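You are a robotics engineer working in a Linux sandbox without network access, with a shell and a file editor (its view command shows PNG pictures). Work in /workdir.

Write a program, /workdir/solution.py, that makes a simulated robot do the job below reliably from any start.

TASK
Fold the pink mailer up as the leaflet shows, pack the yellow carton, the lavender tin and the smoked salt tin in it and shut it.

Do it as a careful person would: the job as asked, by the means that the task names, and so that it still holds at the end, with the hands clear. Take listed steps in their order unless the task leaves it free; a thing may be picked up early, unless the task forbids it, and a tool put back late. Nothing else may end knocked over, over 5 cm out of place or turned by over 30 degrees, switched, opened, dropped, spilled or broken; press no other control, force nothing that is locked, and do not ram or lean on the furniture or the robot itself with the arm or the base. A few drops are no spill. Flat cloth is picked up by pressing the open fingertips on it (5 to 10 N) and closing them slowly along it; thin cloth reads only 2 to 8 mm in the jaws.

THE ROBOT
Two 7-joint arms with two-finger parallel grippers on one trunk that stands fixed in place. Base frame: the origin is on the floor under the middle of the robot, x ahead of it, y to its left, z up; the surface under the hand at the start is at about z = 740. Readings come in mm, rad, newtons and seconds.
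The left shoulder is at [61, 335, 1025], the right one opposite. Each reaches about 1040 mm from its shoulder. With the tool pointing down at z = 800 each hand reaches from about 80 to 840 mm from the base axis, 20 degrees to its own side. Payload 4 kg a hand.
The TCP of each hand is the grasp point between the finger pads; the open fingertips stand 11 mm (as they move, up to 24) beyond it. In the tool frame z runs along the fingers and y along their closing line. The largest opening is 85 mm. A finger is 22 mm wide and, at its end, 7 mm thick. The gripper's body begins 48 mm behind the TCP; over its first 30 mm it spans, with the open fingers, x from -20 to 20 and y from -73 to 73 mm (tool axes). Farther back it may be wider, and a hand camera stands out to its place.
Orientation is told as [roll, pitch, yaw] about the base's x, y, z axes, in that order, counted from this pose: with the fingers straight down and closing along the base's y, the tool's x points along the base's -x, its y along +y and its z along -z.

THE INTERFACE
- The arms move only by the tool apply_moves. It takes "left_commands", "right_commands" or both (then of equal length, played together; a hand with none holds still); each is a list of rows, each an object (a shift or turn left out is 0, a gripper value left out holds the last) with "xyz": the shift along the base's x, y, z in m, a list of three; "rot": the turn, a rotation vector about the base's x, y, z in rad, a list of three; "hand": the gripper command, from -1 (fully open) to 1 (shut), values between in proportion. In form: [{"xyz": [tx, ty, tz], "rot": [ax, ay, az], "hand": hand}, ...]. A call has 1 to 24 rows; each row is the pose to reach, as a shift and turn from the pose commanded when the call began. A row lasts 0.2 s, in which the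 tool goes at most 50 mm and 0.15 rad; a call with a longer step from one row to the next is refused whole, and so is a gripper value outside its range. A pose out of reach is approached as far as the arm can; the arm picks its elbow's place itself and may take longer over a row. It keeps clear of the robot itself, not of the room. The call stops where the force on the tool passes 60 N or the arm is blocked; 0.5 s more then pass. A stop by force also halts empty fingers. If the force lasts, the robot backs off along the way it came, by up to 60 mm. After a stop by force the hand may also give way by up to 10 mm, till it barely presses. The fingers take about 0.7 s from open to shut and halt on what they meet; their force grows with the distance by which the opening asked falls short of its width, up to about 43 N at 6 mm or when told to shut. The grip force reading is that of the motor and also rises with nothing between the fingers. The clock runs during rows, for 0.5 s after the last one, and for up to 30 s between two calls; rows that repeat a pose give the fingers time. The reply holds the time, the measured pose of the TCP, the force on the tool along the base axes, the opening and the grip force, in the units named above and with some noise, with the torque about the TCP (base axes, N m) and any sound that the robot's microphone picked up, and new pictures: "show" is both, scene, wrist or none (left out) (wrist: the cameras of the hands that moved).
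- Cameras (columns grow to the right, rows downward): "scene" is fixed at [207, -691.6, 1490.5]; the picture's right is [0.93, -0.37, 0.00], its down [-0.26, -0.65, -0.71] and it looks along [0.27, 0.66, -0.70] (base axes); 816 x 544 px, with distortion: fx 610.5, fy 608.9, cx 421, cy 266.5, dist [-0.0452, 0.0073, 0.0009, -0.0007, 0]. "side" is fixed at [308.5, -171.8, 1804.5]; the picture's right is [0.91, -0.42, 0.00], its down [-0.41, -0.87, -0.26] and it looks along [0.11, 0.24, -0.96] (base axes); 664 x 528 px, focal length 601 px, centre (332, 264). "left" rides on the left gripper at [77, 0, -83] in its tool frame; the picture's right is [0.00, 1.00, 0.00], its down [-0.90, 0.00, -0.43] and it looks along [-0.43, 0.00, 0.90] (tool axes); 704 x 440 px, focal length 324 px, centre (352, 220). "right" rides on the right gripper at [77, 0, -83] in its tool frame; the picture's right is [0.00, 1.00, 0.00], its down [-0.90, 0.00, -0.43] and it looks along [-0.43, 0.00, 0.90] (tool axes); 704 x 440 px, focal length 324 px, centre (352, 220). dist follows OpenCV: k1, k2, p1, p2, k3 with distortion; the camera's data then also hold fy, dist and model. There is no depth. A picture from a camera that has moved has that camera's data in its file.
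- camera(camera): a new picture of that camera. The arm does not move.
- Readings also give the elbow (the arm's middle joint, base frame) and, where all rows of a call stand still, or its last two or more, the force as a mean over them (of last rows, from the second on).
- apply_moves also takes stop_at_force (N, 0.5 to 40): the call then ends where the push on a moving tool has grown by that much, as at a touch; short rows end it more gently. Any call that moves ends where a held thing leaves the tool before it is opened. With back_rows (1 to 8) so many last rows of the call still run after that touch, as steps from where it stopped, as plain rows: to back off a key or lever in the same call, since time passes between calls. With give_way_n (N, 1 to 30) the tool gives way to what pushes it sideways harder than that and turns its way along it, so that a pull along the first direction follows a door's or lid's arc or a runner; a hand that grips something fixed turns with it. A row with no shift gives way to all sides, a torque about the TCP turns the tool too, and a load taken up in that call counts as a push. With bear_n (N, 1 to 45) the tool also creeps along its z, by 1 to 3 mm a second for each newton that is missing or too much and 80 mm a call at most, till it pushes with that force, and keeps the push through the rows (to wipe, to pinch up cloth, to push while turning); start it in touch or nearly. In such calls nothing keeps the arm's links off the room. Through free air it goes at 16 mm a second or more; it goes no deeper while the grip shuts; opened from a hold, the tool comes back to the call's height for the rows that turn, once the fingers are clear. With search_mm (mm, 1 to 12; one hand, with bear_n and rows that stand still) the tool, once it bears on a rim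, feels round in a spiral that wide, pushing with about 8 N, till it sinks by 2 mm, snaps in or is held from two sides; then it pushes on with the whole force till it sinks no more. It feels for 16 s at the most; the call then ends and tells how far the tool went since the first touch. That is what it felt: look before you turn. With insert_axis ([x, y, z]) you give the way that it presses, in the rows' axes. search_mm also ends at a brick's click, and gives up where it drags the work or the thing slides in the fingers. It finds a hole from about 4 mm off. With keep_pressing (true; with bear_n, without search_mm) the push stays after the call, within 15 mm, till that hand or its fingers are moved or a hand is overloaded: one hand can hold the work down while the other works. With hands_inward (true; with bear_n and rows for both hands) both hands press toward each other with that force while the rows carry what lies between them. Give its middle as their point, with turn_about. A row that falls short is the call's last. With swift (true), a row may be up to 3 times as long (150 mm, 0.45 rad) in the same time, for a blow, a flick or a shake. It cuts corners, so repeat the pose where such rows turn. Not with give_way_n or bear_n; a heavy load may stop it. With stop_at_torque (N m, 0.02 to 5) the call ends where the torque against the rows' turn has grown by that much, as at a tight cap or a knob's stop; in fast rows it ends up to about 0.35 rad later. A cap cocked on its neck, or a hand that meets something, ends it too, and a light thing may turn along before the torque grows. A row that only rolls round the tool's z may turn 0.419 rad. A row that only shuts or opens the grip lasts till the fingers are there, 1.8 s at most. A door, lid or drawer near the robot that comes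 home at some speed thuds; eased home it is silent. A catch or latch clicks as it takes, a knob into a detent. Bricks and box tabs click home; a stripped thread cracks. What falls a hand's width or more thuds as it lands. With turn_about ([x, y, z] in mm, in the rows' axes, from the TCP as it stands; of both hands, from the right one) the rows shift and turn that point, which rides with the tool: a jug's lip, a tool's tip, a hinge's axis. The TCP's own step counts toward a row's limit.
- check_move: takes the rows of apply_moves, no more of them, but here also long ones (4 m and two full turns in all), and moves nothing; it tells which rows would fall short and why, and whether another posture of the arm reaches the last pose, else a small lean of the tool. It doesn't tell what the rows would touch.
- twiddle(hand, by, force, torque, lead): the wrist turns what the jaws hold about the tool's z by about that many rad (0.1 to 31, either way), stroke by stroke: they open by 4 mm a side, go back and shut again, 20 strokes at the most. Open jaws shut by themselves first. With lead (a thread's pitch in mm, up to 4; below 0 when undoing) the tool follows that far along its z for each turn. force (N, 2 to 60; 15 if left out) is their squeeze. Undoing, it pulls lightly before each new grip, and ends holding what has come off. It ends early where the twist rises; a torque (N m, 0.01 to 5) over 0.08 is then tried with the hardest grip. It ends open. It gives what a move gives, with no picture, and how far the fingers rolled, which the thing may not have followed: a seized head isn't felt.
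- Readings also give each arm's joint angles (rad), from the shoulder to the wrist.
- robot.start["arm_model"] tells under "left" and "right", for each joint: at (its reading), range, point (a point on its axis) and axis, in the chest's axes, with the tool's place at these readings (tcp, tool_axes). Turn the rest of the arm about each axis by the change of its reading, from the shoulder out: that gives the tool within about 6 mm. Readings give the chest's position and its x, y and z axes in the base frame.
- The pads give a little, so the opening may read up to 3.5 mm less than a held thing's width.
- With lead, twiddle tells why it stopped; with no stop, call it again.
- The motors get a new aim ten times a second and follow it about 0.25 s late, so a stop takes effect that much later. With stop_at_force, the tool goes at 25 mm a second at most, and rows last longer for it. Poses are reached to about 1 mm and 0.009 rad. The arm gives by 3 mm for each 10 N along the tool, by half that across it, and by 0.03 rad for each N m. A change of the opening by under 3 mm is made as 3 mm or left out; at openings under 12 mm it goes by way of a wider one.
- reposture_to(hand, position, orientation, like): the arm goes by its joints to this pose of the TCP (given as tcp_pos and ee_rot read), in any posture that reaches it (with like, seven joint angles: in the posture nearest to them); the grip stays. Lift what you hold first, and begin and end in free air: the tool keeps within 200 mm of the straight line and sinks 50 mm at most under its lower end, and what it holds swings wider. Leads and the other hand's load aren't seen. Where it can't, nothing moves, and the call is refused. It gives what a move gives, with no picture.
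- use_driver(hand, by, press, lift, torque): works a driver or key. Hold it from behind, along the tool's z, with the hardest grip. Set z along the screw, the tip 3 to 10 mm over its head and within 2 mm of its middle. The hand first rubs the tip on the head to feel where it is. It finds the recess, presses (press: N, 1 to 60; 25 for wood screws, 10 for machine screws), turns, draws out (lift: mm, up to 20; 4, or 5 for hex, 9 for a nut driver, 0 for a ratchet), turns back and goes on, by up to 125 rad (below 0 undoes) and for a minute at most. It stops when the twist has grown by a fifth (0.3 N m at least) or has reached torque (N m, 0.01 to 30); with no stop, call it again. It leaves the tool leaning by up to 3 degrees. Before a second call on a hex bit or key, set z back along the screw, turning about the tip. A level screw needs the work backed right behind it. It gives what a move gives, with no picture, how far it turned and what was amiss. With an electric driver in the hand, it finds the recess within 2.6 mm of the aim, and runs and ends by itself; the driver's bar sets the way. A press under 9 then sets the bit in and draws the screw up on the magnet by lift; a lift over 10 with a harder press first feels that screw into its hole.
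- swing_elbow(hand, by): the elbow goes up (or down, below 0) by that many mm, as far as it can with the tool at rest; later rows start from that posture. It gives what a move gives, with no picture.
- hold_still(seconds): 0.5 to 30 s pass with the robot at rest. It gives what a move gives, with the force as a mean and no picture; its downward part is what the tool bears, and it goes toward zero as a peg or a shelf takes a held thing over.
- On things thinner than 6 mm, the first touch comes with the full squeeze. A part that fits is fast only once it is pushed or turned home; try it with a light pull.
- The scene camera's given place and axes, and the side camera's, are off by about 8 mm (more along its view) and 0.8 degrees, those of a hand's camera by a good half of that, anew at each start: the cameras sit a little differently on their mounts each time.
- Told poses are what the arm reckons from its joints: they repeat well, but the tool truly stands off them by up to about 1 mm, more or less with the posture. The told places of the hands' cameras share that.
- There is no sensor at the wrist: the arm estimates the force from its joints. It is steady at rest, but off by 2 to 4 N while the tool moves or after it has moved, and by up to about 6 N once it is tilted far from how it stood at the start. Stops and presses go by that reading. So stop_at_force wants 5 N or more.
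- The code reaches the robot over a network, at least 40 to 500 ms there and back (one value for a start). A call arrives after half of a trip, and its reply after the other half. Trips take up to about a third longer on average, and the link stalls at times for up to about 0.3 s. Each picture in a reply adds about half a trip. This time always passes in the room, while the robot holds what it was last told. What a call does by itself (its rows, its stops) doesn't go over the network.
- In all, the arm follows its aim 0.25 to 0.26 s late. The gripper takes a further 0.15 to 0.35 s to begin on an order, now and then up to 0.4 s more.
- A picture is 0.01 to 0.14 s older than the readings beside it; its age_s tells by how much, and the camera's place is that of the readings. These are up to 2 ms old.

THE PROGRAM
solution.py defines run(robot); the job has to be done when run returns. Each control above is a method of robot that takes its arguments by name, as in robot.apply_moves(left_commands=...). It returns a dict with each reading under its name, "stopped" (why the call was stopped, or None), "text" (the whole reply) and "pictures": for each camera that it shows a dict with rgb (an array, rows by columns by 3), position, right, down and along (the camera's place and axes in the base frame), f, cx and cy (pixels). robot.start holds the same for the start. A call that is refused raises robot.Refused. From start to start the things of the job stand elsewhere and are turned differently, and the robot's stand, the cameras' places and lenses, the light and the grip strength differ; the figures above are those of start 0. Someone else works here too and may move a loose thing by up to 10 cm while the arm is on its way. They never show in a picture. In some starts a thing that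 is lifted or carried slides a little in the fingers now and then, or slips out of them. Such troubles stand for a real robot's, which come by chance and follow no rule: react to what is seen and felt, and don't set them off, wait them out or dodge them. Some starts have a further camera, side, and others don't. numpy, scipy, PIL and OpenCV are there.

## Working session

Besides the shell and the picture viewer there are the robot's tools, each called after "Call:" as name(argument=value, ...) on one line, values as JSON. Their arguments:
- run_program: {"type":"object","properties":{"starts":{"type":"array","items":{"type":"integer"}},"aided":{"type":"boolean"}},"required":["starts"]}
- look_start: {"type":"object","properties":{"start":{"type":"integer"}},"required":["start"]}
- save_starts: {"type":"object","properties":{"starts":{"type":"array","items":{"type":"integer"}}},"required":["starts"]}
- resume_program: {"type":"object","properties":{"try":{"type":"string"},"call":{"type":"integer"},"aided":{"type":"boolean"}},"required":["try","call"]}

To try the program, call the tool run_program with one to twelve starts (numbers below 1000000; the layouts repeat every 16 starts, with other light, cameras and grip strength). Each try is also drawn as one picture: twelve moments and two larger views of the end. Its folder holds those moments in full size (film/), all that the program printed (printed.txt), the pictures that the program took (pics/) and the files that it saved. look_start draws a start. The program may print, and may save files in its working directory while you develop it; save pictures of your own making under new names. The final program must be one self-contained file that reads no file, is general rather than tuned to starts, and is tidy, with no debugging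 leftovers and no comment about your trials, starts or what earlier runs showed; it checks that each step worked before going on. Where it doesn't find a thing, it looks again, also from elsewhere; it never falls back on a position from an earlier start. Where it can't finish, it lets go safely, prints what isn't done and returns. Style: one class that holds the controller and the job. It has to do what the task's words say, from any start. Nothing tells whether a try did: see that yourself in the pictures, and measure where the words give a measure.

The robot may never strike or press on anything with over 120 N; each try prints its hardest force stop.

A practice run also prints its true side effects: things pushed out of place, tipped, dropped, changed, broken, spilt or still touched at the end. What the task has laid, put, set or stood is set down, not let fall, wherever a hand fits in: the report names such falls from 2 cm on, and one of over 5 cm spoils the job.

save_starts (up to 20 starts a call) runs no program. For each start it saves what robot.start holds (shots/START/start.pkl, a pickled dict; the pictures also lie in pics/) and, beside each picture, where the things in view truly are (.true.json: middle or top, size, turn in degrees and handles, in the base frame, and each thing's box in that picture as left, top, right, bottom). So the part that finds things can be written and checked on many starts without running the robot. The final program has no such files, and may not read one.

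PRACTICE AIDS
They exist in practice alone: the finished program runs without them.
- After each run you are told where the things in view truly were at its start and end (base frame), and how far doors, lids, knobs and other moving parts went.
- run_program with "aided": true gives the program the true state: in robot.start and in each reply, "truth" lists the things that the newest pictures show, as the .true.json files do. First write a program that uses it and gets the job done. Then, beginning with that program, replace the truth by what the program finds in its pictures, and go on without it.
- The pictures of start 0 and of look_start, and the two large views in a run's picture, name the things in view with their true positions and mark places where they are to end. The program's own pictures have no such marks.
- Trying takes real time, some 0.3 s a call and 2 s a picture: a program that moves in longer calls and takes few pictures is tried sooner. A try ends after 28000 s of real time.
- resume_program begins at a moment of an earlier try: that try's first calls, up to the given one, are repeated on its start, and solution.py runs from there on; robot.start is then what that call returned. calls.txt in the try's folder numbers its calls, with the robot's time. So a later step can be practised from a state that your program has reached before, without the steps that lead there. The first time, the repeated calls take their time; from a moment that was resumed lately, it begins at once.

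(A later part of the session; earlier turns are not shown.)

Call:
run_program(starts=[105,104,100,66], aided=true)

```text
start 105: the program ran to its end; ended at 187 s after 121 calls; force stops 0; side effects: none; picture: runs/058_start105/film.png
truly, at the start (base frame, mm): pink mailer middle [312.0, 215.0, 741.0], turned -99.0 degrees; yellow carton middle [390.0, -310.0, 755.0], turned 2.0 degrees; pink mailer inside top [316.0, 214.0, 743.0], turned -99.0 degrees; lavender tin middle [384.0, -150.0, 756.0], turned 2.0 degrees; smoked salt tin middle [387.0, -230.0, 756.0], turned 2.0 degrees; orange prep tray middle [387.0, -232.0, 745.0], turned 2.0 degrees; pink mailer left lid wing middle [493.0, 288.0, 741.0], turned to 0.0 degrees (shut 90.0, open 0.0); pink mailer lid middle [477.0, 190.0, 741.0], turned to -0.0 degrees (shut 90.0, open 0.0); pink mailer left back ear middle [411.0, 310.0, 741.0], turned to 0.0 degrees (shut 90.0, open 0.0); pink mailer tuck flap middle [556.0, 177.0, 741.0], turned to -0.0 degrees (shut 90.0, open 0.0); pink mailer back wall middle [396.0, 202.0, 741.0], turned to -0.0 degrees (shut 90.0, open 0.0); napkin middle [576.0, -434.0, 757.0], its own corners [[554.0, -435.0, 740.0], [508.0, -507.0, 741.0], [603.0, -436.0, 741.0], [611.0, -310.0, 743.0]], 23% lying open; pink mailer right lid wing middle [463.0, 91.0, 741.0], turned to 0.0 degrees (shut 90.0, open 0.0); pink mailer left outer wall middle [330.0, 333.0, 741.0], turned to -0.0 degrees (shut 90.0, open 0.0); pink mailer right back ear middle [378.0, 95.0, 741.0], turned to 0.0 degrees (shut 90.0, open 0.0); pink mailer left wall top middle [335.0, 366.0, 741.0], turned to 0.0 degrees (shut 90.0, open 0.0)
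truly, at the end (base frame, mm): pink mailer middle [300.0, 213.0, 742.0], turned -94.0 degrees; yellow carton middle [390.0, -310.0, 755.0], turned 2.0 degrees; pink mailer inside top [304.0, 213.0, 743.0], turned -94.0 degrees; lavender tin middle [384.0, -150.0, 756.0], turned 2.0 degrees; smoked salt tin middle [387.0, -230.0, 756.0], turned 2.0 degrees; pink mailer back wall middle [384.0, 208.0, 742.0], turned to 0.0 degrees (shut 90.0, open 0.0); pink mailer left back ear middle [390.0, 316.0, 742.0], turned to 0.1 degrees (shut 90.0, open 0.0); pink mailer left outer wall middle [307.0, 332.0, 742.0], turned to 0.0 degrees (shut 90.0, open 0.0); pink mailer front wall middle [216.0, 218.0, 742.0], turned to 0.0 degrees (shut 90.0, open 0.0); pink mailer left wall top middle [310.0, 366.0, 742.0], turned to -0.0 degrees (shut 90.0, open 0.0); pink mailer lid middle [467.0, 203.0, 742.0], turned to -0.0 degrees (shut 90.0, open 0.0); pink mailer right front ear middle [210.0, 110.0, 742.0], turned to 0.0 degrees (shut 90.0, open 0.0); pink mailer left front ear middle [224.0, 327.0, 742.0], turned to 0.0 degrees (shut 90.0, open 0.0); pink mailer right back ear middle [376.0, 99.0, 742.0], turned to 0.1 degrees (shut 90.0, open 0.0); pink mailer right outer wall middle [292.0, 94.0, 742.0], turned to 0.1 degrees (shut 90.0, open 0.0); pink mailer left lid wing middle [474.0, 302.0, 742.0], turned to 0.0 degrees (shut 90.0, open 0.0)
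truly, parts that move: pink mailer left lid wing turns from 90 (shut) to 0 (open) degrees: 0 at the start, 0 to 0 on the way, 0 at the end; pink mailer lid turns from 90 (shut) to 0 (open) degrees: -0 at the start, -0.2 to -0 on the way, -0 at the end; pink mailer left back ear turns from 90 (shut) to 0 (open) degrees: 0 at the start, 0 to 0.1 on the way, 0.1 at the end; pink mailer tuck flap turns from 90 (shut) to 0 (open) degrees: -0 at the start, -0 to -0 on the way, -0 at the end; pink mailer back wall turns from 90 (shut) to 0 (open) degrees: -0 at the start, -0 to 0.3 on the way, 0 at the end; pink mailer right lid wing turns from 90 (shut) to 0 (open) degrees: 0 at the start, 0 to 0 on the way, 0 at the end; pink mailer left outer wall turns from 90 (shut) to 0 (open) degrees: -0 at the start, -0 to 0.2 on the way, 0 at the end; pink mailer right back ear turns from 90 (shut) to 0 (open) degrees: 0 at the start, 0 to 0.1 on the way, 0.1 at the end
(20, 45, 0, 36, 47) H [-2, 2, 35] P [1, -15, 5] lift H [-1, 3, 35] P [2, -12, 0] fw [8.0] moved 0.4 1.4 right hand out of reach, approached as far as the arm can: row 2 (row 2: the arm would meet the robot's body; short by 5.0 mm and 0.0 rad)
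(5, 30, 12, 36, 47) H [-6, 3, 34] P [-1, -15, 2] lift H [-5, 3, 34] P [2, -15, 0] fw [11.2] moved 1.4 0.3
(5, 30, 12, 36, 51) H [-4, 2, 35] P [1, -14, 1] lift H [-4, 2, 35] P [0, -12, -2] fw [11.6] moved 1.5 0.1 right hand out of reach, approached as far as the arm can: row 2 (row 2: the arm would meet the robot's body; short by 3.0 mm and 0.0 rad)
(5, 30, 12, 42, 51) H [-7, 4, 41] P [0, -13, 5] lift H [-7, 4, 41] P [0, -11, 0] fw [10.7] moved 1.2 0.1 right hand out of reach, approached as far as the arm can: row 2 (row 2: the arm would meet the robot's body; short by 5.0 mm and 0.0 rad)
(20, 45, 0, 44, 47) H [-3, 0, 44] P [2, -18, 6] lift H [-2, 4, 44] P [4, -14, 1] fw [8.5] moved 0.7 1.0 right hand out of reach, approached as far as the arm can: row 2 (row 2: the arm would meet the robot's body; short by 5.0 mm and 0.0 rad)
(20, 45, 0, 36, 47) H [-3, 3, 34] P [1, -17, 6] lift H [-3, 4, 33] P [3, -14, -2] fw [8.3] moved 0.8 1.7 right hand out of reach, approached as far as the arm can: row 2 (row 2: the arm would meet the robot's body; short by 6.0 mm and 0.0 rad)
(5, 30, 12, 36, 47) H [-5, 4, 33] P [1, -16, 4] lift H [-4, 4, 33] P [1, -15, 0] fw [9.2] moved 2.0 0.3 right hand out of reach, approached as far as the arm can: row 2 (row 2: the arm would meet the robot's body; short by 5.0 mm and 0.0 rad)
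(5, 30, 12, 36, 51) H [-4, 4, 32] P [1, -15, 5] lift H [-4, 4, 32] P [-1, -12, 0] fw [10.9] moved 1.8 0.1 right hand out of reach, approached as far as the arm can: row 2 (row 2: the arm would meet the robot's body; short by 5.0 mm and 0.0 rad)
(5, 30, 12, 42, 51) H [-6, 3, 40] P [0, -12, 5] lift H [-6, 3, 40] P [-1, -12, -1] fw [10.1] moved 1.1 0.0 right hand out of reach, approached as far as the arm can: row 2 (row 2: the arm would meet the robot's body; short by 6.0 mm and 0.0 rad)
(20, 45, 0, 44, 47) H [-4, 2, 43] P [-2, 0, -1] lift H [-4, 2, 43] P [1, 0, 0] fw [1.0] moved 1.9 0.0 right hand out of reach, approached as far as the arm can: row 2 (row 2: the arm would meet the robot's body; short by 6.0 mm and 0.0 rad)

start 104: the program ran to its end; ended at 162 s after 121 calls; force stops 0; side effects: none; picture: runs/058_start104/film.png
truly, at the start (base frame, mm): pink mailer middle [339.0, 149.0, 741.0], turned -75.0 degrees; yellow carton middle [306.0, -183.0, 755.0], turned -163.0 degrees; pink mailer inside top [343.0, 150.0, 743.0], turned -75.0 degrees; lavender tin middle [354.0, -336.0, 756.0], turned -163.0 degrees; smoked salt tin middle [330.0, -260.0, 756.0], turned -163.0 degrees; pink mailer right lid wing middle [527.0, 97.0, 741.0], turned to 0.0 degrees (shut 90.0, open 0.0); pink mailer lid middle [500.0, 193.0, 741.0], turned to -0.0 degrees (shut 90.0, open 0.0); pink mailer tuck flap middle [577.0, 214.0, 741.0], turned to -0.0 degrees (shut 90.0, open 0.0); pink mailer right back ear middle [448.0, 66.0, 741.0], turned to 0.0 degrees (shut 90.0, open 0.0); pink mailer back wall middle [421.0, 172.0, 741.0], turned to -0.0 degrees (shut 90.0, open 0.0); mailer leaflet middle [755.0, 43.0, 873.0], turned -87.0 degrees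; pink mailer left lid wing middle [475.0, 289.0, 741.0], turned to 0.0 degrees (shut 90.0, open 0.0); pink mailer right outer wall middle [370.0, 35.0, 741.0], turned to -0.0 degrees (shut 90.0, open 0.0); pink mailer right wall top middle [379.0, 2.0, 741.0], turned to 0.0 degrees (shut 90.0, open 0.0); pink mailer left back ear middle [391.0, 276.0, 741.0], turned to 0.0 degrees (shut 90.0, open 0.0); pink mailer right inner wall middle [388.0, -30.0, 741.0], turned to 0.0 degrees (shut 90.0, open 0.0)
truly, at the end (base frame, mm): pink mailer middle [326.0, 141.0, 742.0], turned -70.0 degrees; yellow carton middle [306.0, -183.0, 755.0], turned -163.0 degrees; pink mailer inside top [330.0, 143.0, 743.0], turned -70.0 degrees; lavender tin middle [354.0, -336.0, 756.0], turned -163.0 degrees; smoked salt tin middle [330.0, -260.0, 756.0], turned -163.0 degrees; pink mailer back wall middle [406.0, 170.0, 742.0], turned to 0.0 degrees (shut 90.0, open 0.0); pink mailer left back ear middle [367.0, 272.0, 742.0], turned to 0.1 degrees (shut 90.0, open 0.0); pink mailer left outer wall middle [286.0, 253.0, 742.0], turned to 0.2 degrees (shut 90.0, open 0.0); pink mailer front wall middle [247.0, 113.0, 742.0], turned to 1.1 degrees (shut 90.0, open 0.0); pink mailer left wall top middle [274.0, 285.0, 742.0], turned to -0.0 degrees (shut 90.0, open 0.0); pink mailer lid middle [484.0, 198.0, 742.0], turned to -0.0 degrees (shut 90.0, open 0.0); pink mailer right front ear middle [285.0, 11.0, 742.0], turned to 0.0 degrees (shut 90.0, open 0.0); pink mailer left front ear middle [211.0, 215.0, 742.0], turned to 0.0 degrees (shut 90.0, open 0.0); pink mailer right back ear middle [441.0, 68.0, 742.0], turned to 0.1 degrees (shut 90.0, open 0.0); pink mailer left lid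 wing middle [450.0, 292.0, 742.0], turned to 0.1 degrees (shut 90.0, open 0.0); pink mailer right outer wall middle [367.0, 30.0, 742.0], turned to 0.0 degrees (shut 90.0, open 0.0)
truly, parts that move: pink mailer right lid wing turns from 90 (shut) to 0 (open) degrees: 0 at the start, 0 to 0 on the way, 0 at the end; pink mailer lid turns from 90 (shut) to 0 (open) degrees: -0 at the start, -0.1 to -0 on the way, -0 at the end; pink mailer tuck flap turns from 90 (shut) to 0 (open) degrees: -0 at the start, -0 to -0 on the way, -0 at the end; pink mailer right back ear turns from 90 (shut) to 0 (open) degrees: 0 at the start, 0 to 0.1 on the way, 0.1 at the end; pink mailer back wall turns from 90 (shut) to 0 (open) degrees: -0 at the start, -0 to 0.2 on the way, 0 at the end; pink mailer left lid wing turns from 90 (shut) to 0 (open) degrees: 0 at the start, 0 to 0.1 on the way, 0.1 at the end; pink mailer right outer wall turns from 90 (shut) to 0 (open) degrees: -0 at the start, -0 to 0.4 on the way, 0 at the end; pink mailer right wall top turns from 90 (shut) to 0 (open) degrees: 0 at the start, 0 to 0 on the way, 0 at the end
(20, 45, 0, 36, 47) H [-6, 9, 37] P [1, -19, 11] lift H [-7, 7, 35] P [3, -12, -2] fw [7.7] moved 0.8 1.5
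(5, 30, 12, 36, 47) H [-7, 9, 37] P [-1, -17, 11] lift H [-6, 9, 36] P [1, -16, 0] fw [8.0] moved 1.3 0.4
(5, 30, 12, 36, 51) H [-6, 10, 34] P [0, -13, 9] lift H [-6, 10, 34] P [-2, -11, 1] fw [10.0] moved 2.0 -0.0
(5, 30, 12, 42, 51) H [-8, 10, 40] P [0, -14, 9] lift H [-7, 10, 40] P [-1, -12, -1] fw [9.9] moved 2.1 0.0
(20, 45, 0, 44, 47) H [-9, 11, 46] P [0, -19, 11] lift H [-6, 12, 45] P [0, -16, 2] fw [9.2] moved 1.1 0.9
(20, 45, 0, 36, 47) H [-6, 11, 38] P [0, -19, 11] lift H [-7, 9, 39] P [4, -15, 0] fw [8.2] moved 1.3 1.1
(5, 30, 12, 36, 47) H [-7, 9, 36] P [0, -19, 11] lift H [-6, 10, 36] P [-1, -17, 0] fw [8.5] moved 1.4 0.4
(5, 30, 12, 36, 51) H [-6, 8, 34] P [1, -14, 10] lift H [-6, 8, 34] P [-2, -12, 0] fw [10.1] moved 2.2 0.0
(5, 30, 12, 42, 51) H [-7, 15, 45] P [1, -14, 10] lift H [-6, 14, 45] P [0, -13, 1] fw [9.9] moved 2.1 -0.1
(20, 45, 0, 44, 47) H [-7, 15, 49] P [0, -19, 11] lift H [-6, 15, 48] P [2, -17, 1] fw [8.1] moved 1.9 0.5

start 100: the program ran to its end; ended at 167 s after 121 calls; force stops 0; side effects: none; picture: runs/058_start100/film.png
truly, at the start (base frame, mm): pink mailer middle [403.0, 202.0, 741.0], turned -20.0 degrees; yellow carton middle [501.0, -36.0, 755.0], turned -104.0 degrees; pink mailer inside top [404.0, 205.0, 743.0], turned -20.0 degrees; lavender tin middle [657.0, -74.0, 756.0], turned -104.0 degrees; smoked salt tin middle [579.0, -55.0, 756.0], turned -104.0 degrees; pink mailer right back ear middle [533.0, 242.0, 741.0], turned to 0.0 degrees (shut 90.0, open 0.0); pink mailer back wall middle [432.0, 281.0, 741.0], turned to -0.0 degrees (shut 90.0, open 0.0); pink mailer right outer wall middle [514.0, 160.0, 741.0], turned to -0.0 degrees (shut 90.0, open 0.0); pink mailer right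 lid wing middle [554.0, 325.0, 741.0], turned to 0.0 degrees (shut 90.0, open 0.0); pink mailer lid middle [461.0, 359.0, 741.0], turned to -0.0 degrees (shut 90.0, open 0.0); pink mailer right wall top middle [546.0, 149.0, 741.0], turned to 0.0 degrees (shut 90.0, open 0.0); pink mailer right inner wall middle [577.0, 137.0, 741.0], turned to 0.0 degrees (shut 90.0, open 0.0); pink mailer left back ear middle [329.0, 317.0, 741.0], turned to 0.0 degrees (shut 90.0, open 0.0); pink mailer right front ear middle [476.0, 86.0, 741.0], turned to -0.0 degrees (shut 90.0, open 0.0); pink mailer front wall middle [373.0, 123.0, 741.0], turned to 0.0 degrees (shut 90.0, open 0.0); pink mailer tuck flap middle [488.0, 433.0, 741.0], turned to -0.0 degrees (shut 90.0, open 0.0)
truly, at the end (base frame, mm): pink mailer middle [404.0, 188.0, 742.0], turned -16.0 degrees; yellow carton middle [501.0, -36.0, 755.0], turned -104.0 degrees; pink mailer inside top [405.0, 192.0, 743.0], turned -16.0 degrees; lavender tin middle [657.0, -74.0, 756.0], turned -104.0 degrees; smoked salt tin middle [579.0, -55.0, 756.0], turned -104.0 degrees; pink mailer back wall middle [426.0, 270.0, 742.0], turned to 0.0 degrees (shut 90.0, open 0.0); pink mailer left back ear middle [321.0, 298.0, 742.0], turned to 0.1 degrees (shut 90.0, open 0.0); pink mailer left outer wall middle [289.0, 220.0, 742.0], turned to 0.0 degrees (shut 90.0, open 0.0); pink mailer lid middle [449.0, 350.0, 742.0], turned to -0.0 degrees (shut 90.0, open 0.0); pink mailer front wall middle [381.0, 107.0, 742.0], turned to 1.2 degrees (shut 90.0, open 0.0); pink mailer right back ear middle [531.0, 239.0, 742.0], turned to 0.0 degrees (shut 90.0, open 0.0); pink mailer left wall top middle [257.0, 229.0, 742.0],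 turned to -0.0 degrees (shut 90.0, open 0.0); pink mailer right front ear middle [486.0, 79.0, 742.0], turned to -0.0 degrees (shut 90.0, open 0.0); pink mailer left lid wing middle [353.0, 377.0, 742.0], turned to 0.0 degrees (shut 90.0, open 0.0); pink mailer right outer wall middle [518.0, 157.0, 742.0], turned to 0.0 degrees (shut 90.0, open 0.0); pink mailer left front ear middle [277.0, 137.0, 742.0], turned to 0.0 degrees (shut 90.0, open 0.0)
truly, parts that move: pink mailer right back ear turns from 90 (shut) to 0 (open) degrees: 0 at the start, 0 to 0 on the way, 0 at the end; pink mailer back wall turns from 90 (shut) to 0 (open) degrees: -0 at the start, -0 to 0.2 on the way, 0 at the end; pink mailer right outer wall turns from 90 (shut) to 0 (open) degrees: -0 at the start, -0 to 0.1 on the way, 0 at the end; pink mailer right lid wing turns from 90 (shut) to 0 (open) degrees: 0 at the start, 0 to 0 on the way, 0 at the end; pink mailer lid turns from 90 (shut) to 0 (open) degrees: -0 at the start, -0.2 to -0 on the way, -0 at the end; pink mailer right wall top turns from 90 (shut) to 0 (open) degrees: 0 at the start, 0 to 0 on the way, 0 at the end; pink mailer right inner wall turns from 90 (shut) to 0 (open) degrees: 0 at the start, 0 to 0 on the way, 0 at the end; pink mailer left back ear turns from 90 (shut) to 0 (open) degrees: 0 at the start, 0 to 0.1 on the way, 0.1 at the end
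(20, 45, 0, 36, 47) H [-7, 10, 37] P [1, -24, 10] lift H [-7, 11, 38] P [5, -17, -2] fw [6.8] moved 0.9 1.2
(5, 30, 12, 36, 47) H [-7, 10, 37] P [0, -25, 12] lift H [-6, 9, 37] P [2, -22, 0] fw [7.9] moved 2.1 0.7
(5, 30, 12, 36, 51) H [-6, 8, 34] P [2, -19, 7] lift H [-6, 9, 34] P [3, -16, 0] fw [9.6] moved 1.2 0.1
(5, 30, 12, 42, 51) H [-7, 10, 42] P [2, -19, 9] lift H [-7, 10, 43] P [3, -18, 1] fw [9.5] moved 1.1 0.0
(20, 45, 0, 44, 47) H [-6, 12, 43] P [0, -22, 10] lift H [-6, 13, 43] P [3, -18, -2] fw [7.4] moved 1.5 0.8
(20, 45, 0, 36, 47) H [-4, 11, 36] P [-1, -23, 10] lift H [-4, 12, 36] P [5, -19, -1] fw [7.8] moved 2.1 1.0
(5, 30, 12, 36, 47) H [-8, 9, 37] P [1, -24, 9] lift H [-8, 9, 38] P [4, -21, 0] fw [8.2] moved 0.9 0.3
(5, 30, 12, 36, 51) H [-7, 10, 37] P [0, -18, 10] lift H [-7, 10, 38] P [2, -16, 1] fw [9.6] moved 2.0 0.1
(5, 30, 12, 42, 51) H [-8, 10, 43] P [1, -16, 8] lift H [-8, 10, 43] P [2, -15, 0] fw [9.8] moved 1.0 0.1
(20, 45, 0, 44, 47) H [-8, 11, 47] P [0, -22, 10] lift H [-8, 11, 48] P [3, -18, 1] fw [8.1] moved 1.0 0.5

start 66: the program ran to its end; ended at 192 s after 121 calls; force stops 0; side effects: none; picture: runs/058_start66/film.png
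truly, at the start (base frame, mm): pink mailer middle [371.0, 316.0, 741.0], turned -135.0 degrees; yellow carton middle [416.0, -217.0, 755.0], turned 20.0 degrees; pink mailer inside top [373.0, 313.0, 743.0], turned -135.0 degrees; lavender tin middle [362.0, -67.0, 756.0], turned 20.0 degrees; smoked salt tin middle [389.0, -142.0, 756.0], turned 20.0 degrees; orange prep tray middle [389.0, -144.0, 745.0], turned 20.0 degrees; pink mailer back wall middle [430.0, 256.0, 741.0], turned to -0.0 degrees (shut 90.0, open 0.0); pink mailer left back ear middle [506.0, 334.0, 741.0], turned to 0.0 degrees (shut 90.0, open 0.0); napkin middle [576.0, -334.0, 757.0], its own corners [[554.0, -335.0, 740.0], [508.0, -407.0, 741.0], [603.0, -336.0, 741.0], [611.0, -210.0, 743.0]], 23% lying open; pink mailer left outer wall middle [455.0, 400.0, 741.0], turned to -0.0 degrees (shut 90.0, open 0.0); pink mailer lid middle [489.0, 198.0, 741.0], turned to -0.0 degrees (shut 90.0, open 0.0); pink mailer left lid wing middle [559.0, 268.0, 741.0], turned to 0.0 degrees (shut 90.0, open 0.0); pink mailer left wall top middle [479.0, 424.0, 741.0], turned to 0.0 degrees (shut 90.0, open 0.0); pink mailer tuck flap middle [545.0, 142.0, 741.0], turned to -0.0 degrees (shut 90.0, open 0.0); pink mailer right lid wing middle [419.0, 127.0, 741.0], turned to 0.0 degrees (shut 90.0, open 0.0); pink mailer left inner wall middle [502.0, 448.0, 741.0], turned to 0.0 degrees (shut 90.0, open 0.0)
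truly, at the end (base frame, mm): pink mailer middle [395.0, 324.0, 741.0], turned -141.0 degrees; yellow carton middle [416.0, -217.0, 755.0], turned 20.0 degrees; pink mailer inside top [397.0, 321.0, 743.0], turned -141.0 degrees; lavender tin middle [362.0, -67.0, 756.0], turned 20.0 degrees; smoked salt tin middle [389.0, -142.0, 756.0], turned 20.0 degrees; pink mailer back wall middle [449.0, 259.0, 742.0], turned to 0.1 degrees (shut 90.0, open 0.0); pink mailer right back ear middle [364.0, 191.0, 742.0], turned to 1.1 degrees (shut 90.0, open 0.0); pink mailer right outer wall middle [303.0, 248.0, 742.0], turned to 0.5 degrees (shut 90.0, open 0.0); pink mailer front wall middle [341.0, 389.0, 742.0], turned to 1.0 degrees (shut 90.0, open 0.0); pink mailer lid middle [501.0, 195.0, 742.0], turned to -0.1 degrees (shut 90.0, open 0.0); pink mailer right wall top middle [277.0, 227.0, 742.0], turned to -0.1 degrees (shut 90.0, open 0.0); pink mailer left back ear middle [532.0, 329.0, 742.0], turned to 0.8 degrees (shut 90.0, open 0.0); pink mailer left front ear middle [426.0, 457.0, 742.0], turned to 0.1 degrees (shut 90.0, open 0.0); pink mailer right front ear middle [258.0, 319.0, 742.0], turned to 0.0 degrees (shut 90.0, open 0.0); pink mailer right lid wing middle [425.0, 131.0, 742.0], turned to 0.2 degrees (shut 90.0, open 0.0); pink mailer left outer wall middle [487.0, 400.0, 742.0], turned to 0.2 degrees (shut 90.0, open 0.0)
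truly, parts that move: pink mailer back wall turns from 90 (shut) to 0 (open) degrees: -0 at the start, -0 to 0.2 on the way, 0.1 at the end; pink mailer left back ear turns from 90 (shut) to 0 (open) degrees: 0 at the start, 0 to 0.8 on the way, 0.8 at the end; pink mailer left outer wall turns from 90 (shut) to 0 (open) degrees: -0 at the start, -0 to 0.9 on the way, 0.2 at the end; pink mailer lid turns from 90 (shut) to 0 (open) degrees: -0 at the start, -0.3 to -0 on the way, -0.1 at the end; pink mailer left lid wing turns from 90 (shut) to 0 (open) degrees: 0 at the start, 0 to 0 on the way, 0 at the end; pink mailer left wall top turns from 90 (shut) to 0 (open) degrees: 0 at the start, 0 to 0 on the way, 0 at the end; pink mailer tuck flap turns from 90 (shut) to 0 (open) degrees: -0 at the start, -0 to -0 on the way, -0 at the end; pink mailer right lid wing turns from 90 (shut) to 0 (open) degrees: 0 at the start, 0 to 0.2 on the way, 0.2 at the end
(20, 45, 0, 36, 47) H [6, 9, 28] P [-6, -20, 3] lift H [6, 9, 28] P [-5, -19, 0] fw [12.0] moved 3.4 -1.7
(5, 30, 12, 36, 47) H [3, 8, 26] P [-2, -19, 1] lift H [3, 8, 26] P [-3, -17, -2] fw [12.8] moved 2.7 0.4
(5, 30, 12, 36, 51) H [6, 7, 25] P [-1, -18, 2] lift H [6, 7, 25] P [-2, -16, -1] fw [13.5] moved 2.5 -0.1
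(5, 30, 12, 42, 51) H [4, 8, 26] P [-3, -19, 2] lift H [4, 9, 26] P [-4, -17, -2] fw [13.6] moved 2.4 0.1
(20, 45, 0, 44, 47) H [5, 9, 27] P [-6, -19, 1] lift H [5, 9, 27] P [-6, -19, 0] fw [12.9] moved 2.9 -1.5
(20, 45, 0, 36, 47) H [7, 9, 28] P [-5, -19, 2] lift H [7, 9, 28] P [-6, -17, -1] fw [12.9] moved 3.7 -1.5
(5, 30, 12, 36, 47) H [5, 9, 26] P [-3, -19, 2] lift H [5, 9, 26] P [-2, -19, -1] fw [12.2] moved 3.9 0.0
(5, 30, 12, 36, 51) H [6, 8, 27] P [-2, -17, 3] lift H [6, 9, 27] P [-3, -16, -3] fw [14.0] moved 2.3 -0.2
(5, 30, 12, 42, 51) H [4, 7, 24] P [-2, -18, 3] lift H [4, 7, 24] P [-3, -18, -2] fw [13.4] moved 1.6 0.2
(20, 45, 0, 44, 47) H [6, 8, 25] P [-5, -17, 1] lift H [7, 9, 26] P [-5, -16, -1] fw [11.7] moved 2.9 -1.3
```

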